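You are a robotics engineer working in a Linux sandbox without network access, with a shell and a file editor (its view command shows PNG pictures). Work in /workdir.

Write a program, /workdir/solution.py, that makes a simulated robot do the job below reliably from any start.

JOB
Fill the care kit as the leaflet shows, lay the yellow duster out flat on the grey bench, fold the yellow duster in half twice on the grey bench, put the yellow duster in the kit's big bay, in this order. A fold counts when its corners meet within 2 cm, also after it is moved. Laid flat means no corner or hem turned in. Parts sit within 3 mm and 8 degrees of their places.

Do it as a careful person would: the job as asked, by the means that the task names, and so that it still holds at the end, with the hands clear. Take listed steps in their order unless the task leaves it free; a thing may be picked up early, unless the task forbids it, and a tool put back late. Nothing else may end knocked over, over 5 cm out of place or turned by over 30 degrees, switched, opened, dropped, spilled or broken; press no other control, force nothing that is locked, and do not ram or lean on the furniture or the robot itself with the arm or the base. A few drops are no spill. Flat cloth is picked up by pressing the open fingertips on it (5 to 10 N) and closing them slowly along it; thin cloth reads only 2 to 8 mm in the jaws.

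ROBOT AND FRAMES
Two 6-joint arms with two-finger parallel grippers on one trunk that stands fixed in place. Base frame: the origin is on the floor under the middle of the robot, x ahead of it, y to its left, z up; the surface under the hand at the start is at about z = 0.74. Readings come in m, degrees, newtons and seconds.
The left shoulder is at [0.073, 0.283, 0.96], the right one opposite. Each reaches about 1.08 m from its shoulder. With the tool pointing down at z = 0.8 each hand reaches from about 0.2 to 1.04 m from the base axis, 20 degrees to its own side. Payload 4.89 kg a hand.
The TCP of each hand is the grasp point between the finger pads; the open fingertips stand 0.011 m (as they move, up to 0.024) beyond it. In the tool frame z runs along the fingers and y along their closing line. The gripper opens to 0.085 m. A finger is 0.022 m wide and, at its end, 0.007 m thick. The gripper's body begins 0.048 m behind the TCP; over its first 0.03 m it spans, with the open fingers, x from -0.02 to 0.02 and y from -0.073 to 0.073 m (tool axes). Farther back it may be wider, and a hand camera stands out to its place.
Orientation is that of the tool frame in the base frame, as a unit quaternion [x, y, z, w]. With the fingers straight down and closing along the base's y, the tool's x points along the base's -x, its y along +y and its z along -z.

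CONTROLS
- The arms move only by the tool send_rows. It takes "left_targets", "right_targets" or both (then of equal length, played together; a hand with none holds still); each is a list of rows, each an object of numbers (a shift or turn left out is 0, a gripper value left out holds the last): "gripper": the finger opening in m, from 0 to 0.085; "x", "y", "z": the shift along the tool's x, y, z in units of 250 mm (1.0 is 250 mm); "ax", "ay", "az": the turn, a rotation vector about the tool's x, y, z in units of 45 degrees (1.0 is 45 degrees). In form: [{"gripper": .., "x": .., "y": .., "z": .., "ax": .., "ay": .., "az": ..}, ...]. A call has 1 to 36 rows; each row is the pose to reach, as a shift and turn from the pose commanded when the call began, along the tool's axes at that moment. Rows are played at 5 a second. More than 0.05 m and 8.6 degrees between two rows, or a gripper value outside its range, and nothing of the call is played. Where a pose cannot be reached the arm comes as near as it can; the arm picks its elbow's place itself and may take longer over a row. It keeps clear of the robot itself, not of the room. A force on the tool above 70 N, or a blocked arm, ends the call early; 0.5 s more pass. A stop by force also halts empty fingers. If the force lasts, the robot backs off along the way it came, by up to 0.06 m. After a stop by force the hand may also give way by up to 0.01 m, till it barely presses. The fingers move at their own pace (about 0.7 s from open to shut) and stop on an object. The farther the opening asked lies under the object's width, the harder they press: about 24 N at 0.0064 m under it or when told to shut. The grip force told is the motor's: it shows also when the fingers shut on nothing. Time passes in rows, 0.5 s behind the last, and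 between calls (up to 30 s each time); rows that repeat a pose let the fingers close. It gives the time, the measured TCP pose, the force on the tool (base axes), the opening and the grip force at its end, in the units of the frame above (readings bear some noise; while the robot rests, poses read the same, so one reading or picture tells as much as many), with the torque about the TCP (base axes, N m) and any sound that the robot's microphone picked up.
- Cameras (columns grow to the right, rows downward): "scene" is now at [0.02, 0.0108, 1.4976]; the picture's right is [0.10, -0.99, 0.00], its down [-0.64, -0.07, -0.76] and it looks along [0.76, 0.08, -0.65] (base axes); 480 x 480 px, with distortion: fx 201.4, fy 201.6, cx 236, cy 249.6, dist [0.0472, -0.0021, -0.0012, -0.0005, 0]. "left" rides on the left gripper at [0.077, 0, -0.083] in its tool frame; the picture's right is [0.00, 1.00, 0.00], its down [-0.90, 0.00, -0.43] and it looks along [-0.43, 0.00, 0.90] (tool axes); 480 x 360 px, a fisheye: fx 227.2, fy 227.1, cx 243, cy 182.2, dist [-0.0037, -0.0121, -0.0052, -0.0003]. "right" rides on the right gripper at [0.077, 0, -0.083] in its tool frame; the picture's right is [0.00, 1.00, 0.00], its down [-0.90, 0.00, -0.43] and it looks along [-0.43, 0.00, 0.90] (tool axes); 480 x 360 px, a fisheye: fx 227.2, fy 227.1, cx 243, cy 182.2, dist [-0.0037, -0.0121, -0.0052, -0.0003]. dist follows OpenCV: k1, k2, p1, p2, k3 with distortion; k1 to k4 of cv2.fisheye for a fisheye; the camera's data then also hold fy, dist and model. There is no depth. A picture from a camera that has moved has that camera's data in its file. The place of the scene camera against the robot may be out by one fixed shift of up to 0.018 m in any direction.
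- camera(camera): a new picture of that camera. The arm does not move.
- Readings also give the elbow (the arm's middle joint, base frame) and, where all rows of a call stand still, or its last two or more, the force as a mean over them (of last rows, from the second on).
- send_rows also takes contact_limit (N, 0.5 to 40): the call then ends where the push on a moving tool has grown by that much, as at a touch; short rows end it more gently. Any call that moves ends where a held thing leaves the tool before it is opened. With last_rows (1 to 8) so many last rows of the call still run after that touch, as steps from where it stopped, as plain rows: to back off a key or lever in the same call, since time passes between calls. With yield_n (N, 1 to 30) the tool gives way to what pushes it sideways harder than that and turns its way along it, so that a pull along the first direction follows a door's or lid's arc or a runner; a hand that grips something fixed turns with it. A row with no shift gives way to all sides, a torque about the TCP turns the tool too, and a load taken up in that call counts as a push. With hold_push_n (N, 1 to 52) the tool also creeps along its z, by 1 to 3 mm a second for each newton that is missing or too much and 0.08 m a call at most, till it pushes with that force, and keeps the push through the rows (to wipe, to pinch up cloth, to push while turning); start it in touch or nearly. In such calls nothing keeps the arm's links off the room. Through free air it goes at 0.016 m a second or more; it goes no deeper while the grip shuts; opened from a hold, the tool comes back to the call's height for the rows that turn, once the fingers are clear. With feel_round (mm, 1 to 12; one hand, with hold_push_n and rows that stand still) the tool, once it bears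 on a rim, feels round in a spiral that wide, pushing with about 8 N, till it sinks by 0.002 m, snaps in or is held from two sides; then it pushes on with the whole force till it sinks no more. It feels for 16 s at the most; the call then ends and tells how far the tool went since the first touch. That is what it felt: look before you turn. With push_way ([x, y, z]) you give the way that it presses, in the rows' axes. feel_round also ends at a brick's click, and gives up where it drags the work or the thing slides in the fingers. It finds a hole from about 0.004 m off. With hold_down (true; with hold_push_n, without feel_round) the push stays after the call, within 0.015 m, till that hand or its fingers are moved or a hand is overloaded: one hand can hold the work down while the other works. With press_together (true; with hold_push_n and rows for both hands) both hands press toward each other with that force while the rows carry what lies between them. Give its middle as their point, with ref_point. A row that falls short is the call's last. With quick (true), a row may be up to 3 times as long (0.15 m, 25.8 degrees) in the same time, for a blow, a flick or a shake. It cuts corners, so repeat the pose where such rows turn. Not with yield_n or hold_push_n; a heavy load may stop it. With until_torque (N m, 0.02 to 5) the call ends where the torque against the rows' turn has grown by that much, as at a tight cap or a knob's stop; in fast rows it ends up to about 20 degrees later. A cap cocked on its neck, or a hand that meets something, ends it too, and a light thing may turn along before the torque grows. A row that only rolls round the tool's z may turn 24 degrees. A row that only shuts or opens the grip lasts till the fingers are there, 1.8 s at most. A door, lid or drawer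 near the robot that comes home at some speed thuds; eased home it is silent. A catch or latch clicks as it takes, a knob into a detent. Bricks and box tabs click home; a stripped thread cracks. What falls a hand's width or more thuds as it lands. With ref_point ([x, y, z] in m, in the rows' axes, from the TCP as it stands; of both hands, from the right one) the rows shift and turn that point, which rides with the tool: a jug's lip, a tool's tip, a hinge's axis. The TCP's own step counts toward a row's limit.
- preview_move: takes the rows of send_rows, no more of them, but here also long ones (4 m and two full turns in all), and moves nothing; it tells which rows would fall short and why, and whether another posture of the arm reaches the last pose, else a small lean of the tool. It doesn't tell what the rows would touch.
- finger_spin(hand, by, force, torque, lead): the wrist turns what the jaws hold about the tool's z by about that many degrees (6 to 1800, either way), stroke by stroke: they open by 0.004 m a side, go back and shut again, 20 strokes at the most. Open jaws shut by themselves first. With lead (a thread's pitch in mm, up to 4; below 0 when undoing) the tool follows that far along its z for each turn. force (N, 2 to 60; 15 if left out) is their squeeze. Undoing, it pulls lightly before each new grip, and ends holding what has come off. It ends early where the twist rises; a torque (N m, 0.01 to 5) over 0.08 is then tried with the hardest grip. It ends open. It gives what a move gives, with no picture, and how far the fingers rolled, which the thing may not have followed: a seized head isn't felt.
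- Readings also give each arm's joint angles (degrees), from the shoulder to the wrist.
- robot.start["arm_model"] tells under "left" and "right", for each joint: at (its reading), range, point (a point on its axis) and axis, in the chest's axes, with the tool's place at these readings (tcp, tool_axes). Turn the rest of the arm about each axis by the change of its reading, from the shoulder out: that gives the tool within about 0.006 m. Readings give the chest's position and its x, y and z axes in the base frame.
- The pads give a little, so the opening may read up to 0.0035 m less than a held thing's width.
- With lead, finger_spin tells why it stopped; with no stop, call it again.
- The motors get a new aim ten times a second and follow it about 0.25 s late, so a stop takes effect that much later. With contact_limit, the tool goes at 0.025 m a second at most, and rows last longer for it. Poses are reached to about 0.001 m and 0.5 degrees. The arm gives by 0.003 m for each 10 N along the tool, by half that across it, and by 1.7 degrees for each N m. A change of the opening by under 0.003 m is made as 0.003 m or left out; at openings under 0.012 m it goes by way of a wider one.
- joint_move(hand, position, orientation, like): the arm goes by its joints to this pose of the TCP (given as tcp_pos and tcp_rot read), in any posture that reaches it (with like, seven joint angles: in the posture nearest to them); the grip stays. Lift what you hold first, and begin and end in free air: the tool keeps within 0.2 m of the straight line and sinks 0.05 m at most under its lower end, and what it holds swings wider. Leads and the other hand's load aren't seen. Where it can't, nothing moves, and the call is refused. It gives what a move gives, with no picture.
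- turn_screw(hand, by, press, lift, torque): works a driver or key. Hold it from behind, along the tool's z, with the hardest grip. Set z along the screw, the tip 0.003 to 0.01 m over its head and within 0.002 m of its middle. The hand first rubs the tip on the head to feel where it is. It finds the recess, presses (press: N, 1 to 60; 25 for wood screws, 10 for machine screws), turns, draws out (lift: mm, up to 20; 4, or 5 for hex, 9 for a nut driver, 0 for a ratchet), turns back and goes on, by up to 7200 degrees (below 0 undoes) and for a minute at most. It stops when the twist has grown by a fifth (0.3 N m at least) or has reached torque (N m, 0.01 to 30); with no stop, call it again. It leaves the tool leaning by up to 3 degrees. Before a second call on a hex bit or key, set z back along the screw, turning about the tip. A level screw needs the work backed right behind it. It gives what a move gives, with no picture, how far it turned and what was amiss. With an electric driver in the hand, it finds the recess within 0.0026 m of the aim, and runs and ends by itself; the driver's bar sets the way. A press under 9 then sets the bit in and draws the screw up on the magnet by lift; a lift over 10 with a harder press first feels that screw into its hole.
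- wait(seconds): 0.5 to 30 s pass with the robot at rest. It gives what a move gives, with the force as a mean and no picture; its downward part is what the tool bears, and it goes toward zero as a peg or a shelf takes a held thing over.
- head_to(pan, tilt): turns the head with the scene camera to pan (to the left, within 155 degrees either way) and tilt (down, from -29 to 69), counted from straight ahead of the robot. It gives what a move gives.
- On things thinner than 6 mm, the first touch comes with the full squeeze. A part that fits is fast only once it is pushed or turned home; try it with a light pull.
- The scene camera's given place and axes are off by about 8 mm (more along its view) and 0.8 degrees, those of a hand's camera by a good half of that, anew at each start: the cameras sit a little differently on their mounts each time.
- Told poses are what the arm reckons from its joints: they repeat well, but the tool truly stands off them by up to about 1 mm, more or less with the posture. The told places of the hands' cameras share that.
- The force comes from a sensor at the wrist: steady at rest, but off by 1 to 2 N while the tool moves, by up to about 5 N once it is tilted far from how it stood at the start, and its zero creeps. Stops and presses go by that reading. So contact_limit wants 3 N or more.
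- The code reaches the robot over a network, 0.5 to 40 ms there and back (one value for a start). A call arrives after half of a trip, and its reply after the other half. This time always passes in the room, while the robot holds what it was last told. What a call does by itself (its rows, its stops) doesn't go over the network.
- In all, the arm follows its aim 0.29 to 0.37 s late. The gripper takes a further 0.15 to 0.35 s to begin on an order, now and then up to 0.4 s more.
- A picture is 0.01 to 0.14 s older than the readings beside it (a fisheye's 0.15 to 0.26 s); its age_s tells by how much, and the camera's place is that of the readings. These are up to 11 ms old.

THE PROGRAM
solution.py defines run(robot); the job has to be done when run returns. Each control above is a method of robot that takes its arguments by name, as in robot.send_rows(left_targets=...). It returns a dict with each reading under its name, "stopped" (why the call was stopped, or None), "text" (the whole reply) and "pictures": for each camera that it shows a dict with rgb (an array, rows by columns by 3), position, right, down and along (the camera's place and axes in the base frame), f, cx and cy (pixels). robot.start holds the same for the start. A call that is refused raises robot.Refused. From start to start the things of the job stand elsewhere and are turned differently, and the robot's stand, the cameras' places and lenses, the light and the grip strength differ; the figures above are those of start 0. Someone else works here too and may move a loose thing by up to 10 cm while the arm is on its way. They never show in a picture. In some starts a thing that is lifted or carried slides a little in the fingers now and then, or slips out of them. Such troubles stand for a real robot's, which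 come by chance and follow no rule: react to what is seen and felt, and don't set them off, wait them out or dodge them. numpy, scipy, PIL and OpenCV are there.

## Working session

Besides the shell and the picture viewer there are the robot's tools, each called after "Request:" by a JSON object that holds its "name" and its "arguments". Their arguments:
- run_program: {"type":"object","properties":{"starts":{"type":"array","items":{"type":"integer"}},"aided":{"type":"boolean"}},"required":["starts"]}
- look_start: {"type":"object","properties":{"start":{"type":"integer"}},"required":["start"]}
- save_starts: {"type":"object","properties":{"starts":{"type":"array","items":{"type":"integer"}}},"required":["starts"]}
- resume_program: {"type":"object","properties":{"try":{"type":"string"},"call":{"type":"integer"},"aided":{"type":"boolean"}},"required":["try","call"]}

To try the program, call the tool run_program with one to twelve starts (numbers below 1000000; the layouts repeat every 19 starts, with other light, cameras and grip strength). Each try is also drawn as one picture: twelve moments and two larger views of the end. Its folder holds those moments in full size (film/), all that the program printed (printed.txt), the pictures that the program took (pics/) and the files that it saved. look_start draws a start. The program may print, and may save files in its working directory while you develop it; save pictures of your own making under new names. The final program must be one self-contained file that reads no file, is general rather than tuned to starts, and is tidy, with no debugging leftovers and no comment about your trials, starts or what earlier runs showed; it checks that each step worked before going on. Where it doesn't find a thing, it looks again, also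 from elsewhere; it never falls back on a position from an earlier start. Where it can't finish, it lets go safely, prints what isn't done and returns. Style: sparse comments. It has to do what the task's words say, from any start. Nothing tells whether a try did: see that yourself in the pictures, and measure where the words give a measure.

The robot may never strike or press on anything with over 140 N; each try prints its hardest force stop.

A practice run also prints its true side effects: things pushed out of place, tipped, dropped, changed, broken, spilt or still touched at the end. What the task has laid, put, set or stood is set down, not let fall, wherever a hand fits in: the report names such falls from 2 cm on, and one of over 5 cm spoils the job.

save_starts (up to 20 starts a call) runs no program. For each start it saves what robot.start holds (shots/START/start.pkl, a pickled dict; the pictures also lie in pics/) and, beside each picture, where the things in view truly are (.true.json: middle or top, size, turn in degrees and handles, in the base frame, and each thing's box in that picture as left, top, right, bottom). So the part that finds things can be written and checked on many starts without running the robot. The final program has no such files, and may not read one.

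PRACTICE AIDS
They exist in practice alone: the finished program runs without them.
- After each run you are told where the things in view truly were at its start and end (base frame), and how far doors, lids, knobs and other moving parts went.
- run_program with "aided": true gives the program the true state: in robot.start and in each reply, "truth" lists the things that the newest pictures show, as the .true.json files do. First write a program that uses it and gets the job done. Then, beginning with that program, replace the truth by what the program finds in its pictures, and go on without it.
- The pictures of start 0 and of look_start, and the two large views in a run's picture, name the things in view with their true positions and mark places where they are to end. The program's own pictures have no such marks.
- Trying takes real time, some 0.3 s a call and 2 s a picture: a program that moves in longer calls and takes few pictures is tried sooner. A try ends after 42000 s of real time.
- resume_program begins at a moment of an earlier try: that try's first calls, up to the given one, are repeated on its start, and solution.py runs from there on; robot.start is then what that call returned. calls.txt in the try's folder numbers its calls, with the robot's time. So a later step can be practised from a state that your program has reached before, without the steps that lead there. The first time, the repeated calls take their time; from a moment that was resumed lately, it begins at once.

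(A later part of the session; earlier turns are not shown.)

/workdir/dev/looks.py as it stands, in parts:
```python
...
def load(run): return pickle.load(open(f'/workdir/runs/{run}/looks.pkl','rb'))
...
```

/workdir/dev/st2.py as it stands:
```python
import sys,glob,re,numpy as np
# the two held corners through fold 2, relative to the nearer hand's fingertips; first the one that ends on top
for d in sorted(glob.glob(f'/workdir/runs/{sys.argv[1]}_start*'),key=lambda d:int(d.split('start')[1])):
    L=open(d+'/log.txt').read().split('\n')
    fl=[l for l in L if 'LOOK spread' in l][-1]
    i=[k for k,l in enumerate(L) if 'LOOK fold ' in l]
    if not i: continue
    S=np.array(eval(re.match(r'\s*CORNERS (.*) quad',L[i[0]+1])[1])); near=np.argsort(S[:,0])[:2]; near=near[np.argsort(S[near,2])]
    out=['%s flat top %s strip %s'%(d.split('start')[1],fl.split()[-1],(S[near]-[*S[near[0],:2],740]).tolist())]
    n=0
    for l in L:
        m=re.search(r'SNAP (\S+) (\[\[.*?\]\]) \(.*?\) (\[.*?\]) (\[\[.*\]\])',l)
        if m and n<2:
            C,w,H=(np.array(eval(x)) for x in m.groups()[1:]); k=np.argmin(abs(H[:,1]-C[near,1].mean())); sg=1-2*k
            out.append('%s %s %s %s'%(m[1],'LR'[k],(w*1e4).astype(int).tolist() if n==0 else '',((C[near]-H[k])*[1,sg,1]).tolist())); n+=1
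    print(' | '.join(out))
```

Request:
{"name": "run_program", "arguments": {"starts": [100,101,102,103,104,105,106,107,108,109,110,111], "aided": true}}

```text
start 100: the program ran to its end; ended at 438 s after 172 calls; force stops 0; side effects: none; picture: runs/080_start100/film.png
truly, at the start (base frame, m): green wax tin middle [0.552, -0.305, 0.766], turned -106.0 degrees; red wax tin middle [0.419, -0.189, 0.766], turned 151.0 degrees; oil bottle middle [0.587, -0.181, 0.79], turned 21.0 degrees; cream filler stick middle [0.447, -0.321, 0.783], turned -81.0 degrees; orange filler stick middle [0.459, -0.265, 0.783], turned -81.0 degrees; brown filler stick middle [0.532, -0.183, 0.783], turned -81.0 degrees; black filler stick middle [0.531, -0.245, 0.783], turned -81.0 degrees; round wax brush middle [0.71, -0.241, 0.78], turned -5.0 degrees; yellow duster middle [0.524, 0.035, 0.764], its own corners [[0.578, 0.054, 0.741], [0.593, -0.029, 0.741], [0.506, 0.065, 0.807], [0.545, 0.136, 0.741]], 20% lying open; grey bench top [0.695, 0.06, 0.74], turned -90.0 degrees; kit's big bay top [0.494, 0.385, 0.746], turned -90.0 degrees; care kit tray middle [0.555, 0.385, 0.751], turned -90.0 degrees; polish parts board middle [0.541, -0.244, 0.744], turned -81.0 degrees; care kit leaflet middle [0.842, 0.028, 0.873], turned -84.0 degrees
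truly, at the end (base frame, m): yellow duster middle [0.493, 0.385, 0.75], its own corners [[0.419, 0.309, 0.749], [0.424, 0.311, 0.752], [0.413, 0.315, 0.747], [0.414, 0.312, 0.748]], 27% lying open; grey bench top [0.695, 0.06, 0.74], turned -90.0 degrees; kit's big bay top [0.494, 0.385, 0.746], turned -90.0 degrees; care kit tray middle [0.555, 0.385, 0.751], turned -90.0 degrees

start 101: the program ran to its end; ended at 536 s after 209 calls; force stops 0; side effects: none; picture: runs/080_start101/film.png
truly, at the start (base frame, m): green wax tin middle [0.892, -0.367, 0.763], turned -48.0 degrees; red wax tin middle [0.668, -0.29, 0.766], turned -83.0 degrees; oil bottle middle [0.802, -0.335, 0.79], turned -70.0 degrees; cream filler stick middle [0.617, -0.42, 0.783], turned -97.0 degrees; orange filler stick middle [0.643, -0.369, 0.783], turned -97.0 degrees; brown filler stick middle [0.736, -0.309, 0.783], turned -97.0 degrees; black filler stick middle [0.719, -0.37, 0.783], turned -97.0 degrees; round wax brush middle [0.81, -0.434, 0.788], turned -83.0 degrees; yellow duster middle [0.729, -0.073, 0.761], its own corners [[0.77, -0.007, 0.741], [0.832, -0.083, 0.743], [0.684, -0.052, 0.79], [0.663, 0.025, 0.741]], 21% lying open; grey bench top [0.895, -0.04, 0.74], turned -90.0 degrees; kit's big bay top [0.694, 0.285, 0.746], turned -90.0 degrees; care kit tray middle [0.755, 0.285, 0.751], turned -90.0 degrees; polish parts board middle [0.728, -0.371, 0.744], turned -97.0 degrees
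truly, at the end (base frame, m): green wax tin middle [0.892, -0.367, 0.763], turned -48.0 degrees; red wax tin middle [0.668, -0.29, 0.766], turned -83.0 degrees; oil bottle middle [0.802, -0.335, 0.79], turned -70.0 degrees; cream filler stick middle [0.617, -0.42, 0.783], turned -97.0 degrees; orange filler stick middle [0.643, -0.369, 0.783], turned -97.0 degrees; brown filler stick middle [0.736, -0.309, 0.783], turned -97.0 degrees; black filler stick middle [0.719, -0.37, 0.783], turned -97.0 degrees; round wax brush middle [0.81, -0.434, 0.788], turned -83.0 degrees; yellow duster middle [0.701, 0.282, 0.75], its own corners [[0.633, 0.346, 0.758], [0.619, 0.353, 0.747], [0.614, 0.356, 0.748], [0.63, 0.355, 0.752]], 27% lying open; grey bench top [0.895, -0.04, 0.74], turned -90.0 degrees; kit's big bay top [0.694, 0.285, 0.746], turned -90.0 degrees; care kit tray middle [0.755, 0.285, 0.751], turned -90.0 degrees

start 102: the program ran to its end; ended at 438 s after 183 calls; force stops 0; side effects: none; picture: runs/080_start102/film.png
truly, at the start (base frame, m): green wax tin middle [0.569, -0.404, 0.766], turned 20.0 degrees; red wax tin middle [0.388, -0.284, 0.766], turned -99.0 degrees; oil bottle middle [0.499, -0.431, 0.79], turned 47.0 degrees; cream filler stick middle [0.413, -0.422, 0.783], turned -88.0 degrees; orange filler stick middle [0.432, -0.368, 0.783], turned -88.0 degrees; brown filler stick middle [0.515, -0.295, 0.783], turned -88.0 degrees; black filler stick middle [0.507, -0.358, 0.783], turned -88.0 degrees; round wax brush middle [0.703, -0.298, 0.78], turned 75.0 degrees; yellow duster middle [0.47, -0.079, 0.758], its own corners [[0.526, -0.047, 0.741], [0.581, -0.102, 0.741], [0.399, -0.061, 0.741],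 [0.449, 0.019, 0.741]], 23% lying open; grey bench top [0.695, -0.04, 0.74], turned -90.0 degrees; kit's big bay top [0.494, 0.285, 0.746], turned -90.0 degrees; polish parts board middle [0.517, -0.357, 0.744], turned -88.0 degrees; care kit tray middle [0.555, 0.285, 0.751], turned -90.0 degrees; care kit leaflet middle [0.85, 0.002, 0.873], turned -88.0 degrees
truly, at the end (base frame, m): yellow duster middle [0.501, 0.279, 0.751], its own corners [[0.422, 0.339, 0.749], [0.422, 0.357, 0.748], [0.424, 0.355, 0.75], [0.442, 0.351, 0.758]], 27% lying open; grey bench top [0.695, -0.04, 0.74], turned -90.0 degrees; care kit tray middle [0.555, 0.285, 0.751], turned -90.0 degrees

start 103: the program ran to its end; ended at 504 s after 193 calls; force stops 0; side effects: none; picture: runs/080_start103/film.png
truly, at the start (base frame, m): green wax tin middle [0.798, -0.359, 0.766], turned 40.0 degrees; red wax tin middle [0.527, -0.306, 0.766], turned -83.0 degrees; oil bottle middle [0.595, -0.258, 0.79], turned -162.0 degrees; cream filler stick middle [0.571, -0.386, 0.783], turned -88.0 degrees; orange filler stick middle [0.589, -0.331, 0.783], turned -88.0 degrees; brown filler stick middle [0.671, -0.257, 0.783], turned -88.0 degrees; black filler stick middle [0.663, -0.32, 0.783], turned -88.0 degrees; round wax brush middle [0.492, -0.362, 0.78], turned 65.0 degrees; yellow duster middle [0.574, 0.037, 0.761], its own corners [[0.627, 0.062, 0.741], [0.672, -0.006, 0.741], [0.542, 0.08, 0.784], [0.516, 0.113, 0.741]], 20% lying open; grey bench top [0.795, 0.01, 0.74], turned -90.0 degrees; kit's big bay top [0.594, 0.335, 0.746], turned -90.0 degrees; polish parts board middle [0.673, -0.319, 0.744], turned -88.0 degrees; care kit tray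 middle [0.655, 0.335, 0.751], turned -90.0 degrees
truly, at the end (base frame, m): green wax tin middle [0.798, -0.359, 0.766], turned 40.0 degrees; red wax tin middle [0.527, -0.306, 0.766], turned -83.0 degrees; oil bottle middle [0.595, -0.258, 0.79], turned -162.0 degrees; cream filler stick middle [0.571, -0.386, 0.783], turned -88.0 degrees; orange filler stick middle [0.589, -0.331, 0.783], turned -88.0 degrees; brown filler stick middle [0.671, -0.257, 0.783], turned -88.0 degrees; black filler stick middle [0.663, -0.32, 0.783], turned -88.0 degrees; round wax brush middle [0.492, -0.362, 0.78], turned 65.0 degrees; yellow duster middle [0.603, 0.335, 0.75], its own corners [[0.527, 0.263, 0.755], [0.53, 0.266, 0.747], [0.529, 0.261, 0.748], [0.523, 0.259, 0.753]], 26% lying open; grey bench top [0.795, 0.01, 0.74], turned -90.0 degrees; kit's big bay top [0.594, 0.335, 0.746], turned -90.0 degrees; care kit tray middle [0.655, 0.335, 0.751], turned -90.0 degrees

start 104: the program ran to its end; ended at 386 s after 161 calls; force stops 0; side effects: none; picture: runs/080_start104/film.png
truly, at the start (base frame, m): green wax tin middle [0.76, -0.415, 0.766], turned 0.0 degrees; red wax tin middle [0.51, -0.291, 0.766], turned -68.0 degrees; oil bottle middle [0.752, -0.339, 0.79], turned -177.0 degrees; cream filler stick middle [0.533, -0.435, 0.783], turned -85.0 degrees; orange filler stick middle [0.548, -0.379, 0.783], turned -85.0 degrees; brown filler stick middle [0.626, -0.302, 0.783], turned -85.0 degrees; black filler stick middle [0.622, -0.365, 0.783], turned -85.0 degrees; round wax brush middle [0.681, -0.296, 0.788], turned -171.0 degrees; yellow duster middle [0.623, -0.025, 0.763], its own corners [[0.66, 0.036, 0.741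], [0.718, -0.036, 0.742], [0.592, -0.006, 0.794], [0.532, 0.024, 0.742]], 18% lying open; grey bench top [0.795, -0.04, 0.74], turned -90.0 degrees; kit's big bay top [0.594, 0.285, 0.746], turned -90.0 degrees; polish parts board middle [0.632, -0.364, 0.744], turned -85.0 degrees; care kit tray middle [0.655, 0.285, 0.751], turned -90.0 degrees
truly, at the end (base frame, m): green wax tin middle [0.76, -0.415, 0.766], turned 0.0 degrees; red wax tin middle [0.51, -0.291, 0.766], turned -68.0 degrees; oil bottle middle [0.752, -0.339, 0.79], turned -177.0 degrees; cream filler stick middle [0.533, -0.435, 0.783], turned -85.0 degrees; orange filler stick middle [0.548, -0.379, 0.783], turned -85.0 degrees; brown filler stick middle [0.626, -0.302, 0.783], turned -85.0 degrees; black filler stick middle [0.622, -0.365, 0.783], turned -85.0 degrees; round wax brush middle [0.681, -0.296, 0.788], turned -171.0 degrees; yellow duster middle [0.595, 0.282, 0.75], its own corners [[0.514, 0.352, 0.747], [0.534, 0.358, 0.752], [0.523, 0.36, 0.75], [0.518, 0.359, 0.749]], 27% lying open; grey bench top [0.795, -0.04, 0.74], turned -90.0 degrees; kit's big bay top [0.594, 0.285, 0.746], turned -90.0 degrees; care kit tray middle [0.655, 0.285, 0.751], turned -90.0 degrees

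start 105: the program ran to its end; ended at 400 s after 168 calls; force stops 0; side effects: none; picture: runs/080_start105/film.png
truly, at the start (base frame, m): green wax tin middle [0.633, -0.327, 0.766], turned 154.0 degrees; red wax tin middle [0.395, -0.347, 0.763], turned 18.0 degrees; oil bottle middle [0.602, -0.246, 0.79], turned -179.0 degrees; cream filler stick middle [0.457, -0.381, 0.783], turned -86.0 degrees; orange filler stick middle [0.473, -0.325, 0.783], turned -86.0 degrees; brown filler stick middle [0.552, -0.249, 0.783], turned -86.0 degrees; black filler stick middle [0.547, -0.312, 0.783], turned -86.0 degrees; round wax brush middle [0.745, -0.252, 0.753], turned -85.0 degrees; yellow duster middle [0.538, -0.035, 0.762], its own corners [[0.598, 0.028, 0.741], [0.641, -0.07, 0.745], [0.504, -0.014, 0.798], [0.517, 0.04, 0.744]], 21% lying open; grey bench top [0.695, 0.01, 0.74], turned -90.0 degrees; kit's big bay top [0.494, 0.335, 0.746], turned -90.0 degrees; care kit tray middle [0.555, 0.335, 0.751], turned -90.0 degrees; care kit leaflet middle [0.852, 0.115, 0.873], turned -94.0 degrees; polish parts board middle [0.557, -0.311, 0.744], turned -86.0 degrees
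truly, at the end (base frame, m): round wax brush middle [0.745, -0.252, 0.753], turned -85.0 degrees; yellow duster middle [0.496, 0.337, 0.75], its own corners [[0.42, 0.257, 0.754], [0.428, 0.261, 0.758], [0.418, 0.272, 0.747], [0.419, 0.263, 0.752]], 26% lying open; grey bench top [0.695, 0.01, 0.74], turned -90.0 degrees; kit's big bay top [0.494, 0.335, 0.746], turned -90.0 degrees; care kit tray middle [0.555, 0.335, 0.751], turned -90.0 degrees; care kit leaflet middle [0.852, 0.115, 0.873], turned -94.0 degrees

start 106: the program ran to its end; ended at 434 s after 177 calls; force stops 0; side effects: none; picture: runs/080_start106/film.png
truly, at the start (base frame, m): green wax tin middle [0.825, -0.434, 0.763], turned 112.0 degrees; red wax tin middle [0.499, -0.298, 0.763], turned -103.0 degrees; oil bottle middle [0.699, -0.366, 0.79], turned -109.0 degrees; cream filler stick middle [0.554, -0.436, 0.783], turned -92.0 degrees; orange filler stick middle [0.576, -0.383, 0.783], turned -92.0 degrees; brown filler stick middle [0.664, -0.316, 0.783], turned -92.0 degrees; black filler stick middle [0.651, -0.378, 0.783], turned -92.0 degrees; round wax brush middle [0.759, -0.3, 0.788], turned 135.0 degrees; yellow duster middle [0.597, -0.011, 0.762], its own corners [[0.666, 0.018, 0.741], [0.667, -0.083, 0.741], [0.595, 0.016, 0.801], [0.629, 0.089, 0.741]], 19% lying open; grey bench top [0.795, -0.04, 0.74], turned -90.0 degrees; kit's big bay top [0.594, 0.285, 0.746], turned -90.0 degrees; polish parts board middle [0.661, -0.378, 0.744], turned -92.0 degrees; care kit tray middle [0.655, 0.285, 0.751], turned -90.0 degrees; care kit leaflet middle [0.946, 0.034, 0.873], turned -87.0 degrees
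truly, at the end (base frame, m): green wax tin middle [0.825, -0.434, 0.763], turned 112.0 degrees; red wax tin middle [0.499, -0.298, 0.763], turned -103.0 degrees; oil bottle middle [0.699, -0.366, 0.79], turned -109.0 degrees; cream filler stick middle [0.554, -0.436, 0.783], turned -92.0 degrees; orange filler stick middle [0.576, -0.383, 0.783], turned -92.0 degrees; brown filler stick middle [0.664, -0.316, 0.783], turned -92.0 degrees; black filler stick middle [0.651, -0.378, 0.783], turned -92.0 degrees; round wax brush middle [0.759, -0.3, 0.788], turned 135.0 degrees; yellow duster middle [0.603, 0.289, 0.75], its own corners [[0.534, 0.361, 0.753], [0.531, 0.362, 0.751], [0.517, 0.361, 0.749], [0.519, 0.359, 0.747]], 27% lying open; grey bench top [0.795, -0.04, 0.74], turned -90.0 degrees; kit's big bay top [0.594, 0.285, 0.746], turned -90.0 degrees; care kit tray middle [0.655, 0.285, 0.751], turned -90.0 degrees; care kit leaflet middle [0.946, 0.034, 0.873], turned -87.0 degrees

start 107: the program ran to its end; ended at 339 s after 145 calls; force stops 0; side effects: none; picture: runs/080_start107/film.png
truly, at the start (base frame, m): green wax tin middle [0.908, -0.16, 0.766], turned 33.0 degrees; red wax tin middle [0.697, -0.173, 0.766], turned 14.0 degrees; oil bottle middle [0.554, -0.174, 0.757], turned -93.0 degrees; cream filler stick middle [0.66, -0.286, 0.783], turned -92.0 degrees; orange filler stick middle [0.682, -0.233, 0.783], turned -92.0 degrees; brown filler stick middle [0.77, -0.166, 0.783], turned -92.0 degrees; black filler stick middle [0.758, -0.228, 0.783], turned -92.0 degrees; round wax brush middle [0.82, -0.233, 0.788], turned -114.0 degrees; yellow duster middle [0.669, 0.15, 0.76], its own corners [[0.712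, 0.197, 0.741], [0.767, 0.139, 0.741], [0.623, 0.169, 0.782], [0.61, 0.225, 0.741]], 20% lying open; grey bench top [0.895, 0.11, 0.74], turned -90.0 degrees; kit's big bay top [0.694, 0.435, 0.746], turned -90.0 degrees; care kit tray middle [0.755, 0.435, 0.751], turned -90.0 degrees; polish parts board middle [0.768, -0.228, 0.744], turned -92.0 degrees
truly, at the end (base frame, m): green wax tin middle [0.908, -0.16, 0.766], turned 33.0 degrees; red wax tin middle [0.697, -0.173, 0.766], turned 14.0 degrees; oil bottle middle [0.554, -0.174, 0.757], turned -93.0 degrees; cream filler stick middle [0.66, -0.286, 0.783], turned -92.0 degrees; orange filler stick middle [0.682, -0.233, 0.783], turned -92.0 degrees; brown filler stick middle [0.77, -0.166, 0.783], turned -92.0 degrees; black filler stick middle [0.758, -0.228, 0.783], turned -92.0 degrees; round wax brush middle [0.82, -0.233, 0.788], turned -114.0 degrees; yellow duster middle [0.695, 0.434, 0.75], its own corners [[0.617, 0.371, 0.747], [0.617, 0.365, 0.748], [0.619, 0.357, 0.748], [0.628, 0.355, 0.752]], 26% lying open; grey bench top [0.895, 0.11, 0.74], turned -90.0 degrees; kit's big bay top [0.694, 0.435, 0.746], turned -90.0 degrees; care kit tray middle [0.755, 0.435, 0.751], turned -90.0 degrees; care kit leaflet middle [1.073, 0.176, 0.873], turned -89.0 degrees

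start 108: the program ran to its end; ended at 448 s after 181 calls; force stops 0; side effects: none; picture: runs/080_start108/film.png
truly, at the start (base frame, m): green wax tin middle [0.822, -0.387, 0.764], turned -54.0 degrees; red wax tin middle [0.495, -0.331, 0.762], turned -44.0 degrees; oil bottle middle [0.753, -0.297, 0.79], turned -44.0 degrees; cream filler stick middle [0.559, -0.367, 0.783], turned -92.0 degrees; orange filler stick middle [0.581, -0.314, 0.783], turned -92.0 degrees; brown filler stick middle [0.668, -0.248, 0.783], turned -92.0 degrees; black filler stick middle [0.656, -0.309, 0.783], turned -92.0 degrees; round wax brush middle [0.706, -0.23, 0.788], turned -180.0 degrees; yellow duster middle [0.633, 0.066, 0.764], its own corners [[0.704, 0.089, 0.741], [0.706, -0.004, 0.745], [0.587, 0.086, 0.793], [0.652, 0.161, 0.741]], 19% lying open; grey bench top [0.795, 0.01, 0.74], turned -90.0 degrees; kit's big bay top [0.594, 0.335, 0.746], turned -90.0 degrees; polish parts board middle [0.666, -0.31, 0.744], turned -92.0 degrees; care kit tray middle [0.655, 0.335, 0.751], turned -90.0 degrees; care kit leaflet middle [0.95, -0.017, 0.873], turned -90.0 degrees
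truly, at the end (base frame, m): green wax tin middle [0.822, -0.387, 0.764], turned -54.0 degrees; red wax tin middle [0.495, -0.331, 0.762], turned -44.0 degrees; oil bottle middle [0.753, -0.297, 0.79], turned -44.0 degrees; cream filler stick middle [0.559, -0.367, 0.783], turned -92.0 degrees; orange filler stick middle [0.581, -0.314, 0.783], turned -92.0 degrees; brown filler stick middle [0.668, -0.248, 0.783], turned -92.0 degrees; black filler stick middle [0.656, -0.309, 0.783], turned -92.0 degrees; round wax brush middle [0.706, -0.23, 0.788], turned -180.0 degrees; yellow duster middle [0.595, 0.332, 0.75], its own corners [[0.516, 0.269, 0.747], [0.513, 0.263, 0.748], [0.517, 0.257, 0.751], [0.526, 0.256, 0.752]], 27% lying open; grey bench top [0.795, 0.01, 0.74], turned -90.0 degrees; kit's big bay top [0.594, 0.335, 0.746], turned -90.0 degrees; care kit tray middle [0.655, 0.335, 0.751], turned -90.0 degrees

start 109: the program ran to its end; ended at 804 s after 303 calls; force stops 0; side effects: none; picture: runs/080_start109/film.png
truly, at the start (base frame, m): green wax tin middle [0.723, -0.33, 0.766], turned -153.0 degrees; red wax tin middle [0.561, -0.363, 0.766], turned 90.0 degrees; oil bottle middle [0.75, -0.236, 0.79], turned -74.0 degrees; cream filler stick middle [0.515, -0.362, 0.783], turned -92.0 degrees; orange filler stick middle [0.537, -0.309, 0.783], turned -92.0 degrees; brown filler stick middle [0.624, -0.242, 0.783], turned -92.0 degrees; black filler stick middle [0.612, -0.303, 0.783], turned -92.0 degrees; round wax brush middle [0.654, -0.379, 0.788], turned 129.0 degrees; yellow duster middle [0.576, 0.027, 0.759], its own corners [[0.637, 0.057, 0.741], [0.66, -0.037, 0.741], [0.581, 0.069, 0.79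], [0.558, 0.101, 0.741]], 20% lying open; grey bench top [0.795, 0.01, 0.74], turned -90.0 degrees; kit's big bay top [0.594, 0.335, 0.746], turned -90.0 degrees; polish parts board middle [0.622, -0.304, 0.744], turned -92.0 degrees; care kit tray middle [0.655, 0.335, 0.751], turned -90.0 degrees
truly, at the end (base frame, m): green wax tin middle [0.723, -0.33, 0.766], turned -153.0 degrees; red wax tin middle [0.561, -0.363, 0.766], turned 90.0 degrees; oil bottle middle [0.75, -0.236, 0.79], turned -74.0 degrees; cream filler stick middle [0.515, -0.362, 0.783], turned -92.0 degrees; orange filler stick middle [0.537, -0.309, 0.783], turned -92.0 degrees; brown filler stick middle [0.624, -0.242, 0.783], turned -92.0 degrees; black filler stick middle [0.612, -0.303, 0.783], turned -92.0 degrees; round wax brush middle [0.654, -0.379, 0.788], turned 129.0 degrees; yellow duster middle [0.594, 0.339, 0.75], its own corners [[0.52, 0.265, 0.751], [0.514, 0.262, 0.749], [0.513, 0.271, 0.747], [0.528, 0.267, 0.752]], 27% lying open; grey bench top [0.795, 0.01, 0.74], turned -90.0 degrees; kit's big bay top [0.594, 0.335, 0.746], turned -90.0 degrees; care kit tray middle [0.655, 0.335, 0.751], turned -90.0 degrees

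start 110: the program ran to its end; ended at 388 s after 161 calls; force stops 0; side effects: none; picture: runs/080_start110/film.png
truly, at the start (base frame, m): green wax tin middle [0.665, -0.286, 0.766], turned 21.0 degrees; red wax tin middle [0.477, -0.132, 0.766], turned -179.0 degrees; oil bottle middle [0.82, -0.216, 0.757], turned 90.0 degrees; cream filler stick middle [0.5, -0.277, 0.783], turned -90.0 degrees; orange filler stick middle [0.52, -0.223, 0.783], turned -90.0 degrees; brown filler stick middle [0.605, -0.153, 0.783], turned -90.0 degrees; black filler stick middle [0.595, -0.215, 0.783], turned -90.0 degrees; round wax brush middle [0.745, -0.151, 0.788], turned -141.0 degrees; yellow duster middle [0.579, 0.161, 0.761], its own corners [[0.636, 0.185, 0.741], [0.66, 0.102, 0.741], [0.574, 0.181, 0.803], [0.603, 0.251, 0.741]], 20% lying open; grey bench top [0.745, 0.11, 0.74], turned -90.0 degrees; kit's big bay top [0.544, 0.435, 0.746], turned -90.0 degrees; care kit tray middle [0.605, 0.435, 0.751], turned -90.0 degrees; polish parts board middle [0.605, -0.215, 0.744], turned -90.0 degrees
truly, at the end (base frame, m): green wax tin middle [0.665, -0.286, 0.766], turned 21.0 degrees; red wax tin middle [0.477, -0.132, 0.766], turned -179.0 degrees; oil bottle middle [0.82, -0.216, 0.757], turned 90.0 degrees; cream filler stick middle [0.5, -0.277, 0.783], turned -90.0 degrees; orange filler stick middle [0.52, -0.223, 0.783], turned -90.0 degrees; brown filler stick middle [0.605, -0.153, 0.783], turned -90.0 degrees; black filler stick middle [0.595, -0.215, 0.783], turned -90.0 degrees; round wax brush middle [0.745, -0.151, 0.788], turned -141.0 degrees; yellow duster middle [0.547, 0.435, 0.75], its own corners [[0.465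, 0.356, 0.75], [0.469, 0.368, 0.751], [0.485, 0.368, 0.752], [0.462, 0.364, 0.747]], 27% lying open; grey bench top [0.745, 0.11, 0.74], turned -90.0 degrees; kit's big bay top [0.544, 0.435, 0.746], turned -90.0 degrees; care kit tray middle [0.605, 0.435, 0.751], turned -90.0 degrees

start 111: the program ran to its end; ended at 291 s after 129 calls; force stops 0; side effects: none; picture: runs/080_start111/film.png
truly, at the start (base frame, m): green wax tin middle [0.597, -0.483, 0.766], turned -116.0 degrees; red wax tin middle [0.458, -0.332, 0.766], turned 123.0 degrees; oil bottle middle [0.714, -0.4, 0.79], turned 72.0 degrees; cream filler stick middle [0.485, -0.467, 0.783], turned -94.0 degrees; orange filler stick middle [0.508, -0.415, 0.783], turned -94.0 degrees; brown filler stick middle [0.598, -0.351, 0.783], turned -94.0 degrees; black filler stick middle [0.584, -0.412, 0.783], turned -94.0 degrees; round wax brush middle [0.789, -0.342, 0.753], turned -94.0 degrees; yellow duster middle [0.611, -0.104, 0.762], its own corners [[0.687, -0.065, 0.741], [0.695, -0.168, 0.749], [0.573, -0.056, 0.77], [0.602, -0.026, 0.741]], 19% lying open; grey bench top [0.745, -0.09, 0.74], turned -90.0 degrees; kit's big bay top [0.544, 0.235, 0.746], turned -90.0 degrees; care kit tray middle [0.605, 0.235, 0.751], turned -90.0 degrees; polish parts board middle [0.594, -0.413, 0.744], turned -94.0 degrees; care kit leaflet middle [0.926, -0.045, 0.873], turned -87.0 degrees
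truly, at the end (base frame, m): green wax tin middle [0.597, -0.483, 0.766], turned -116.0 degrees; red wax tin middle [0.458, -0.332, 0.766], turned 123.0 degrees; oil bottle middle [0.714, -0.4, 0.79], turned 72.0 degrees; cream filler stick middle [0.485, -0.467, 0.783], turned -94.0 degrees; orange filler stick middle [0.508, -0.415, 0.783], turned -94.0 degrees; brown filler stick middle [0.598, -0.351, 0.783], turned -94.0 degrees; black filler stick middle [0.584, -0.412, 0.783], turned -94.0 degrees; round wax brush middle [0.789, -0.342, 0.753], turned -94.0 degrees; yellow duster middle [0.549, 0.237, 0.75], its own corners [[0.471, 0.309, 0.75], [0.478, 0.317, 0.747], [0.483, 0.314, 0.747], [0.473, 0.306, 0.753]], 28% lying open; grey bench top [0.745, -0.09, 0.74], turned -90.0 degrees; kit's big bay top [0.544, 0.235, 0.746], turned -90.0 degrees; care kit tray middle [0.605, 0.235, 0.751], turned -90.0 degrees; polish parts board middle [0.594, -0.413, 0.744], turned -94.0 degrees
```

```bash
cd /workdir; python3 dev/st.py 080 | grep -v "freed\|laid"; python3 dev/st2.py 080 | cut -c1-150; python3 dev/ph.py 080; grep -h "lean \[" runs/080_*/log.txt | sed 's/.*lean \[//; s/yaw//g' | tr '\n' ' ' | tr -d "'"
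```

```text
100 drags 5 unfurl 0 ['0.19', '0.76', '0.95', '0.95', '0.87', '1.03']
     [169 434s 1814r] FAILED the left hand fell short
   fold_again 17.1 (  0   0   1) ( -3   7   3) (-11  10   4) (-13   5  11) 
   stow       14.7 (  0   0   1) (  2  -5   3) (  9  -7   4) ( 12  -3   9) 
   scooped     8.5 (  0   0  36) ( -1  -5  39) (  0  -8  39) (  2  -5  38) [44, 39]
101 drags 7 unfurl 0 ['0.19', '0.46', '0.97', '1.02', '0.94', '0.95', '0.86', '1.02']
   fold_again 27.9 (  0   0   1) (  4  -8   2) (-12  -4   5) (-16   8  13) 
   stow       27.1 (  0   0   1) ( -4   8   2) ( 12   4   5) ( 16  -8  11) 
   scooped    19.0 (  0   0  34) ( -3   7  43) (  4   6  31) (  5  -3  29) [39, 52]
   stow       23.7 (  0   0   7) ( -5   3   8) ( 11   2  12) ( 14  -7  18) 
102 drags 6 unfurl 0 ['0.22', '0.23', '0.74', '1.00', '0.94', '0.87', '1.02']
     [181 435s 1749r] FAILED the left hand fell short
   fold_again 21.8 (  0   0   1) (  3  15   2) (  0   1   3) (-16   8  10) 
   stow       23.0 (  0   0   1) ( -3 -16   3) (  1  -2   3) ( 17  -7  10) 
   scooped    17.7 (  0   0  37) (  1 -17  33) (  1   0  38) (  8  -4  25) [37, 47]
103 drags 6 unfurl 0 ['0.18', '0.39', '0.80', '1.00', '0.98', '0.99', '1.02']
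   fold_again  9.2 (  0   0   1) ( -1   6   2) (  4   8   3) ( -2   3   7) 
   stow        8.8 (  0   0   1) (  1  -6   2) ( -4  -7   3) (  2  -2   7) 
   scooped    16.4 (  0   0  26) (  0  -7  28) ( -5  -7  40) ( -3  -3  39) [41, 41]
   stow       11.6 (  0   0   7) ( -1  -5   8) ( -7  -7  13) ( -3  -3  15) 
104 drags 4 unfurl 0 ['0.16', '0.61', '0.71', '0.97', '1.02']
   fold_again 18.5 (  0   0   1) ( -5  -9   1) ( -6  -8   3) (-17  -2   8) 
   stow       19.2 (  0   0   1) (  6   9   1) (  6   8   3) ( 18   3   7) 
   scooped    10.0 (  0   0  29) (  0  10  29) (  0   9  31) (  4   6  26) [35, 52]
   stow       21.5 (  0   0   7) (  4   7   9) (  9   8  10) ( 20   6  12) 
105 drags 5 unfurl 0 ['0.22', '0.22', '0.53', '0.69', '0.99', '1.04']
     [165 397s 1619r] FAILED the left hand fell short
   fold_again 17.5 (  0   0   1) ( -6  11   7) (  0  15  10) (-10   9  12) 
   stow       16.3 (  0   0   1) (  5 -10   7) (  0 -13  10) (  9  -8  12) 
   scooped    18.6 (  0   0  26) (  0 -11  27) ( -3 -16  35) ( -1 -11  33) [38, 51]
106 drags 5 unfurl 0 ['0.17', '0.55', '0.76', '0.99', '0.99', '1.04']
   fold_again 17.7 (  0   0   1) (  2  -5   2) (-12  -5   4) (-15  -2   6) 
   stow       18.4 (  0   0   1) ( -1   4   3) ( 13   4   4) ( 17   2   6) 
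   scooped    12.2 (  0   0  33) ( -3   3  40) (  3   6  30) (  4   4  30) [40, 35]
   stow       17.5 (  0   0   7) ( -2   2   9) ( 12   3  11) ( 15   2  13) 
107 drags 3 unfurl 0 ['0.18', '0.57', '0.98', '1.03']
   fold_again 22.8 (  0   0   1) ( -6  18   1) ( -5  11   2) (-18  13   6) 
   stow       21.4 (  0   0   1) (  5 -17   2) (  5 -10   2) ( 17 -12   6) 
   scooped    18.5 (  0   0  35) ( -2 -17  42) ( -1  -9  40) (  3 -15  35) [40, 40]
   stow       20.0 (  0   0   7) (  2 -14   8) (  0  -6   8) ( 11 -16  12) 
108 drags 5 unfurl 0 ['0.17', '0.42', '0.75', '0.88', '1.00', '1.02']
   fold_again 19.1 (  0   0   1) (  0   9   1) ( -4  14   4) (-14  12   6) 
   stow       17.7 (  0   0   1) ( -1  -8   1) (  3 -13   4) ( 13 -11   6) 
   scooped    15.8 (  0   0  34) ( -4  -7  41) ( -2 -14  41) (  1 -14  36) [47, 40]
   stow       17.1 (  0   0   7) ( -3  -6   8) (  1 -12  11) ( 10 -13  12) 
109 drags 12 unfurl 1 ['0.19', '0.47', '0.44', '0.46', '0.45', '0.28', '0.52', '0.57', '0.82', '1.02', '0.97', '0.94', '0.96', '1.02']
   fold_again 18.4 (  0   0   1) (  5 -10   1) ( -4  -3   3) (-12  -9   8) 
   stow       17.1 (  0   0   1) ( -5   9   1) (  4   3   4) ( 11   9   7) 
   scooped     9.2 (  0   0  37) (  0   9  35) (  1   2  37) (  4   7  33) [39, 39]
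   stow       16.3 (  0   0   9) ( -1   9   7) (  6   3  11) ( 14   5  12) 
110 drags 4 unfurl 0 ['0.18', '0.70', '0.74', '0.85', '1.02']
   fold_again 20.3 (  0   0   1) ( -8  10   3) ( -2  -2   4) (-19  -5   6) 
   stow       20.5 (  0   0   1) (  8  -9   3) (  2   2   4) ( 19   6   6) 
   scooped    15.1 (  0   0  37) (  1 -11  36) (  0   1  42) (  7   1  29) [40, 40]
   stow       23.9 (  0   0   7) (  3  -8  10) (  7   4  11) ( 23   4  12) 
111 drags 2 unfurl 0 ['0.17', '0.64', '1.00']
   fold_again 16.8 (  0   0   1) ( -1   4   1) (  9   8   7) (  6  14   8) 
   stow       14.9 (  0   0   1) (  2  -3   1) ( -8  -8   6) ( -4 -13   7) 
   scooped    26.3 (  0   0  33) (  6  -1  22) ( -3  -8  42) ( -2 -13  44) [47, 35]
   stow       14.1 (  0   0   7) (  5  -3   7) ( -7  -8  10) ( -5 -11  13) 
100 flat top 0.752 strip [[0, 0, 4], [2, 7, 10]] | scooped L [23, 23] [[-7, 1, 13], [-7, 8, 14]] | laid L  [[6, 1, 14], [6, 8, 13]]
101 flat top 0.755 strip [[0, 0, 1], [10, -9, 19]] | scooped R [23, 23] [[-6, -11, 11], [-7, 1, 13]] | laid R  [[3, -10, 13], [4, 2, 13]]
102 flat top 0.75 strip [[0, 0, 1], [5, 9, 1]] | scooped R [22, 56] [[-8, 8, 21], [-6, 0, 9]] | laid R  [[10, 9, 20], [4, 1, 10]]
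103 flat top 0.749 strip [[0, 0, 1], [2, 7, 4]] | scooped L [23, 23] [[-10, 1, 20], [-12, 8, 25]] | laid L  [[9, 1, 22], [11, 7, 24]]
104 flat top 0.751 strip [[0, 0, 1], [-4, -7, 3]] | scooped R [28, 23] [[-6, 3, 10], [-9, 6, 19]] | laid R  [[5, 2, 11], [9, 6, 18]]
105 flat top 0.751 strip [[0, 0, 1], [3, -8, 1]] | scooped L [32, 28] [[-13, 9, 26], [-11, 2, 19]] | laid L  [[12, 10, 26], [9, 2, 22]]
106 flat top 0.746 strip [[0, 0, 3], [2, -8, 4]] | scooped R [28, 23] [[-6, 5, 12], [-5, 12, 12]] | laid R  [[6, 4, 14], [6, 11, 11]]
107 flat top 0.749 strip [[0, 0, 1], [-6, 3, 3]] | scooped L [28, 32] [[-6, 8, 11], [-10, 11, 20]] | laid L  [[4, 9, 12], [8, 12, 19]]
108 flat top 0.751 strip [[0, 0, 14], [0, 8, 16]] | scooped L [25, 25] [[-7, 6, 13], [-10, 12, 20]] | laid L  [[6, 6, 15], [9, 12, 20]]
109 flat top 0.748 strip [[0, 0, 4], [-4, 11, 8]] | scooped L [28, 31] [[-6, -2, 10], [-7, 4, 15]] | laid L  [[6, -1, 12], [8, 4, 15]]
110 flat top 0.749 strip [[0, 0, 1], [-1, -7, 2]] | scooped L [23, 28] [[-14, -12, 26], [-5, -11, 9]] | laid L  [[12, -12, 25], [5, -11, 10]]
111 flat top 0.752 strip [[0, 0, 1], [4, -8, 3]] | scooped R [25, 25] [[-11, -3, 19], [-10, 4, 20]] | laid R  [[10, -3, 21], [10, 5, 19]]
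080_start100 n 5 spread 17 inner [-9  7  4] x3P2x1   outer [-11   2  11] P2       far P4x3x1P0 P0
080_start101 n 7 spread 28 inner [-14   0   5] x6P3P1   outer [-18  12  13] x5x4P3x2P1 far x6x4x2P0 P0
080_start102 n 6 spread 22 inner [-1 -6  3] x5x4P2   outer [-17   1  10] x3P2x1   far x5x4P0 x3x1P0
080_start103 n 6 spread 9 inner [5 5 3] P4P2x1   outer [-1  0  7] P4x3P2   far P5x3P0 P5x1P0
080_start104 n 4 spread 18 inner [-3 -3  3]          outer [-14   3   8] x1       far ?3P2P0 P2x1P0
080_start105 n 5 spread 17 inner [ 3  9 10] P2x1     outer [-7  3 12] x4x3P2   far x4x3x1P0 P0
080_start106 n 5 spread 18 inner [-13  -2   4] P2       outer [-16   1   6] x3P2x1   far P4x3x1P0 P0
080_start107 n 3 spread 23 inner [-4 12  1]          outer [-16   7   6] ?2x1     far P0 x1P0
080_start108 n 5 spread 19 inner [-4  9  4] P3x1     outer [-14   8   6] x4P3     far x4P2x1P0 P2P0
080_start109 n 13 spread 18 inner [-6  2  3] x11?9P6x5P2x1 outer [-14  -4   8] x12x10x7x3P2 far x12x11x10P8x7x5P4x1P0 P8P4x3P0
080_start110 n 4 spread 20 inner [ 2 -7  4] x2       outer [-15 -10   6] x1       far x3x1P0 x2P0
080_start111 n 2 spread 17 inner [9 6 7] P0       outer [ 6 12  8] x1P0     far x1 
 -88 lean 25,  -268 lean 25]  -90 lean 25,  90 lean 25]  -90 lean 20,  -268 lean 17]  -90 lean 25,  -270 lean 25]  -89 lean 25,  -269 lean 25]  -90 lean 25,  -270 lean 25]  -89 lean 25,  -269 lean 25]  -90 lean 25,  -270 lean 25]  -88 lean 25,  -268 lean 25]  -90 lean 25,  -270 lean 25]  -89 lean 25,  -269 lean 25]  -90 lean 25,  -270 lean 25]  -90 lean 25,  -270 lean 25]  -90 lean 25,  -270 lean 25]  -91 lean 20,  -268 lean 17]  -90 lean 25,  86 lean 32]  -87 lean 25,  -267 lean 25]  -90 lean 25,  -270 lean 25]  -90 lean 25,  90 lean 25]  -90 lean 25,  -270 lean 25]  -88 lean 25,  -268 lean 25]  -90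 lean 25,  -270 lean 25]  -89 lean 25,  -269 lean 25]  -90 lean 25,  90 lean 25] 
```

```bash
cd /workdir && grep -h "SHORT" runs/080_*/log.txt | cut -c1-330; cat dev/replay.py | head -50; cat > dev/f2.py <<'EOF'
import sys,glob,pickle,numpy as np
# fold 1: how far the top half's corners protrude (outward, along), near and far
for r in sys.argv[1:]:
  out=[]
  for d in sorted(glob.glob(f'/workdir/runs/{r}_start*'),key=lambda d:int(d.split('start')[1])):
    try: R=pickle.load(open(d+'/looks.pkl','rb'))
    except Exception: continue
    S=[x for x in R if x['stage']=='fold' and x['true']]; P=[x for x in R if x['stage']=='fold_again' and x['true'] and np.ptp(np.array(x['true'][0])[:,0])<.07]
    if not S or not P: continue
    strip,pack=np.array(S[0]['true'][0]),np.array(P[0]['true'][0])
    near=np.argsort(strip[:,0])[:2]; inner,outer=near[np.argsort(pack[near,2])]
    mate=lambda k:[j for j in((k+1)%4,(k-1)%4) if j not in near][0]
    hy=np.mean([x['views'][0][1][1]+x['views'][1][1][1] for x in R if x['stage']=='fold_again'][:1])/2
    sg=np.sign(strip[:,1].mean()-hy)
    n=(strip[inner]-strip[outer])*1000*[-1,sg,1]; f=(strip[mate(inner)]-strip[mate(outer)])*1000*[1,sg,1]
    out.append([n[1],f[1],n[0],f[0]]); print(d[-12:],'LR'[int(sg<0)],'near',n.round().astype(int),'far',f.round().astype(int))
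  print('mean',np.mean(out,0).round(1),'sd',np.std(out,0).round(1))
EOF
python3 dev/f2.py 060 080
```

```text
[148 385s 1541r]   SHORT stopped in row 4 (left hand): the held thing left the tool; the commanded pose is now the measured one [('left', array([0.4742, 0.0111, 0.7783]), array([0.475 , 0.0106, 0.8048]), -59, np.float64(0.0))] gap 0.3278936494645057
[168 434s 1810r]   SHORT the left hand fell short [('left', array([0.4403, 0.4525, 0.7927]), array([0.4231, 0.4516, 0.7964]), -123, np.float64(0.0)), ('right', array([0.4299, 0.3201, 0.7952]), array([0.423 , 0.3198, 0.7964]), 32, np.float64(0.0))] gap 0.023211922660009078
[169 434s 1814r]   SHORT the left hand fell short [('left', array([0.4403, 0.4525, 0.7927]), array([0.4031, 0.4517, 0.8094]), -123, np.float64(0.0)), ('right', array([0.4244, 0.3197, 0.7978]), array([0.403 , 0.3199, 0.8094]), 32, np.float64(0.0))] gap 0.02170162852021399
[180 476s 1862r]   SHORT stopped in row 4 (left hand): the held thing left the tool; the commanded pose is now the measured one [('left', array([0.6748, 0.0003, 0.7808]), array([0.675 , 0.    , 0.8055]), -66, np.float64(0.0))] gap 0.3381962960769545
[160 390s 1490r]   SHORT stopped in row 4 (left hand): the held thing left the tool; the commanded pose is now the measured one [('left', array([0.4749, 0.0002, 0.7824]), array([0.475 , 0.    , 0.8052]), -58, np.float64(0.0))] gap 0.3252682766801465
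[181 435s 1749r]   SHORT the left hand fell short [('left', array([0.4314, 0.3498, 0.7943]), array([0.4034, 0.3496, 0.8094]), -103, np.float64(0.0)), ('right', array([0.4179, 0.219 , 0.8011]), array([0.404 , 0.2198, 0.8094]), 36, np.float64(0.0))] gap 0.04215383775945789
[164 439s 1816r]   SHORT stopped in row 4 (left hand): the held thing left the tool; the commanded pose is now the measured one [('left', array([0.5742, 0.0005, 0.7804]), array([0.575 , 0.    , 0.8044]), -63, np.float64(0.0))] gap 0.3235303519020298
[132 326s 1342r]   SHORT stopped in row 4 (left hand): the held thing left the tool; the commanded pose is now the measured one [('left', array([0.5741, 0.0006, 0.7798]), array([0.575 , 0.    , 0.8046]), -62, np.float64(0.0))] gap 0.3234913870324547
[144 347s 1335r]   SHORT stopped in row 4 (left hand): the held thing left the tool; the commanded pose is now the measured one [('left', array([0.4737, 0.    , 0.779 ]), array([0.475 , 0.    , 0.8042]), -58, np.float64(0.0))] gap 0.32477153105778683
[164 396s 1611r]   SHORT the left hand fell short [('left', array([0.4391, 0.3996, 0.7928]), array([0.4221, 0.3999, 0.7964]), -112, np.float64(0.0)), ('right', array([0.4362, 0.2696, 0.794 ]), array([0.4225, 0.27  , 0.7964]), 35, np.float64(0.0))] gap 0.03474262290707606
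[165 397s 1619r]   SHORT the left hand fell short [('left', array([0.4391, 0.3996, 0.7928]), array([0.4021, 0.3998, 0.8094]), -112, np.float64(0.0)), ('right', array([0.4292, 0.2695, 0.797 ]), array([0.4025, 0.2699, 0.8094]), 34, np.float64(0.0))] gap 0.032988247766495206
[148 376s 1525r]   SHORT stopped in row 4 (left hand): the held thing left the tool; the commanded pose is now the measured one [('left', array([ 0.5745, -0.    ,  0.7804]), array([0.575 , 0.    , 0.8046]), -62, np.float64(0.0))] gap 0.3233624642756144
[116 278s 1071r]   SHORT stopped in row 4 (left hand): the held thing left the tool; the commanded pose is now the measured one [('left', array([0.6746, 0.0601, 0.7807]), array([0.675 , 0.0598, 0.8052]), -70, np.float64(0.0))] gap 0.35604060264652043
[152 383s 1461r]   SHORT stopped in row 4 (left hand): the held thing left the tool; the commanded pose is now the measured one [('left', array([0.574 , 0.0006, 0.7813]), array([0.575 , 0.    , 0.8049]), -63, np.float64(0.0))] gap 0.32390450854398056
[90 238s 1081r]   SHORT stopped in row 16 (left hand): the held thing left the tool; the commanded pose is now the measured one [('left', array([0.5322, 0.131 , 1.0881]), array([0.515 , 0.1535, 1.1347]), 116, np.float64(9.0)), ('right', array([ 0.5677, -0.1064,  1.0884]), array([ 0.515 , -0.0933,  1.1347]), 81, np.float64(10.0))
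[274 744s 3174r]   SHORT stopped in row 4 (left hand): the held thing left the tool; the commanded pose is now the measured one [('left', array([0.5741, 0.0006, 0.78  ]), array([0.575 , 0.    , 0.8049]), -62, np.float64(0.0))] gap 0.323186749259849
[132 326s 1306r]   SHORT stopped in row 4 (left hand): the held thing left the tool; the commanded pose is now the measured one [('left', array([0.5243, 0.0603, 0.7806]), array([0.525 , 0.0595, 0.8054]), -65, np.float64(0.0))] gap 0.3422777988905985
[100 234s 879r]   SHORT stopped in row 4 (left hand): the held thing left the tool; the commanded pose is now the measured one [('left', array([ 0.5247, -0.0099,  0.78  ]), array([ 0.525 , -0.0094,  0.8041]), -59, np.float64(0.0))] gap 0.31824962295575593
"""Offline look at the pictures of an unaided try: survey from its own pictures, then the cloth looks."""
from off import *
import os,re
def allpics(run): return sorted(((int(os.path.basename(f).split('_')[0]),os.path.basename(f).split('_')[1][:-4],f) for f in glob.glob(f'/workdir/runs/{run}/pics/*.png') if 'scene' not in f and '/000_' not in f))
def survey(run):
    cache=f'/workdir/runs/{run}/survey.pkl'
    rig=fake(lay(run)); sc=Scene(rig); P=allpics(run)
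    if not os.path.exists(cache):
        q={'left':[f for n,c,f in P if c=='left'],'right':[f for n,c,f in P if c=='right']}
        def look(arm): return loadview(q[arm.side].pop(0),arm.mount)
        rig.look=look; rig.move=lambda *a,**k:None; sc.park=lambda a:None
        sc.views=lambda arm,wishes:[look(arm) for w in wishes]
        sc.survey()
        pickle.dump((rig.left.mount,rig.right.mount,sc.front,sc.end,[(t.p,heading(t.R[:,0])) for t in (sc.tray,sc.board,sc.leaflet)]),open(cache,'wb'))
    a,b,sc.front,sc.end,sl=pickle.load(open(cache,'rb')); rig.left.mount[:]=a; rig.right.mount[:]=b
    sc.tray,sc.board,sc.leaflet=Tray(*sl[0]),Board(*sl[1]),Leaflet(*sl[2])
    sc.parts={n:sc.tray.seated(n) for n in HOLES}
    return sc,P
def clothlooks(run):
    sc,P=survey(run); d=Duster(sc); d.begin(); out=[]
    for (n,c,f),(m,e,g) in zip(P,P[1:]):
        if c=='left' and e=='right' and m==n+1 and n>100:
            vs=[loadview(f,sc.rig.left.mount),loadview(g,sc.rig.right.mount)]
            out.append((n,vs))
    return d,out
def pict(d,vs,z=BENCH+.002,sc=.5,label=''):
    g=Grid([d.front-.02,d.y-.24],[d.front+.4195,d.y+.2395],.001)
    im=np.dstack([g.mosaic(vs,[v.rgb[...,c].astype(np.float32) for v in vs],z)[0] for c in range(3)]).clip(0,255).astype(np.uint8)
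    px=lambda p:tuple(int(v) for v in ((np.asarray(p[:2])-g.low)/g.cell)[::-1])
    try:
        o=d.outline(vs,.38,.44,z); cv2.polylines(im,[np.array([px(c) for c in o.points[::3]])],True,(0,0,255),1)
    except Trouble: pass
    im=cv2.resize(np.ascontiguousarray(im[::-1,::-1]),None,fx=sc,fy=sc,interpolation=cv2.INTER_AREA)
    cv2.putText(im,label,(2,12),0,.42,(255,255,255),1); return im
def flaws(o):
    corners,hull=o.corners(),cv2.convexHull(np.float32(o.points[:,:2]))
    dent=max(cv2.pointPolygonTest(hull,p[:2].tolist(),True) for p in o.points[::3])
    blunt,bent=(norm(o.points-e[:,None]).min(1).max() for e in (corners,o.quad))
    return 'area %.2f whole %d sides %s dent %.1f blunt %.1f bent %.1f flat %d'%(o.area,o.whole,np.round(norm(corners-np.roll(corners,1,0))*1e3),dent*1e3,blunt*1e3,bent*1e3,o.is_flat(0))
if __name__=='__main__':
    ims=[]
    for run in sys.argv[3:]:
        run,_,ks=run.partition(':')
        d,L=clothlooks(run); print(run,d.front,d.y)
        if ks: L=[L[k] for q in ks.split(',') for k in (range(int(q.split('_')[0]),int(q.split('_')[1])+1) if '_' in q else [int(q)])]
        for k,(n,vs) in enumerate(L):
            try: print(k,n,flaws(d.outline(vs,.38,.44,BENCH+.002)))
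            except Trouble as t: print(k,n,t)
            ims.append(pict(d,vs,sc=float(sys.argv[2]),label='%s %d'%(run[-4:],n)))
    tile(ims,int(sys.argv[1]))
060_start100 L near [ 5 -4 -1] far [ 0 -7 -2]
060_start101 R near [ 0 13  7] far [-3  7  4]
060_start102 R near [-3 -8 -1] far [  3 -13   0]
060_start103 L near [1 5 3] far [-5  9  4]
060_start104 R near [3 7 2] far [-5 10 -1]
060_start105 L near [-8 -3  3] far [-2  3  3]
060_start106 R near [-1  6  5] far [1 6 2]
060_start107 L near [ 3 10  2] far [-4 10  0]
060_start108 L near [4 4 3] far [-3  4  1]
060_start109 L near [2 8 4] far [-3 12  3]
060_start110 L near [-2  5  0] far [-3  6  1]
060_start111 R near [0 6 2] far [-3  6  5]
mean [ 4.1  4.4  0.3 -2.3] sd [5.8 7.  3.4 2.3]
080_start100 L near [-2  7  6] far [-2  8  1]
080_start101 R near [-10   9  18] far [3 8 0]
080_start102 R near [5 9 0] far [-4 16 -1]
080_start103 L near [-2  7  3] far [1 7 2]
080_start104 R near [4 7 2] far [-6  9  0]
080_start105 L near [3 8 0] far [-7 12  6]
080_start106 R near [-2  8  1] far [2 5 2]
080_start107 L near [6 3 2] far [-6 12  0]
080_start108 L near [0 8 2] far [0 9 0]
080_start109 L near [ 4 11  4] far [-5 12  5]
080_start110 L near [-1  7 -1] far [2 4 3]
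080_start111 R near [-4  8  2] far [0 2 3]
mean [ 7.7  8.7  0.1 -1.8] sd [1.8 3.8 4.4 3.5]
```

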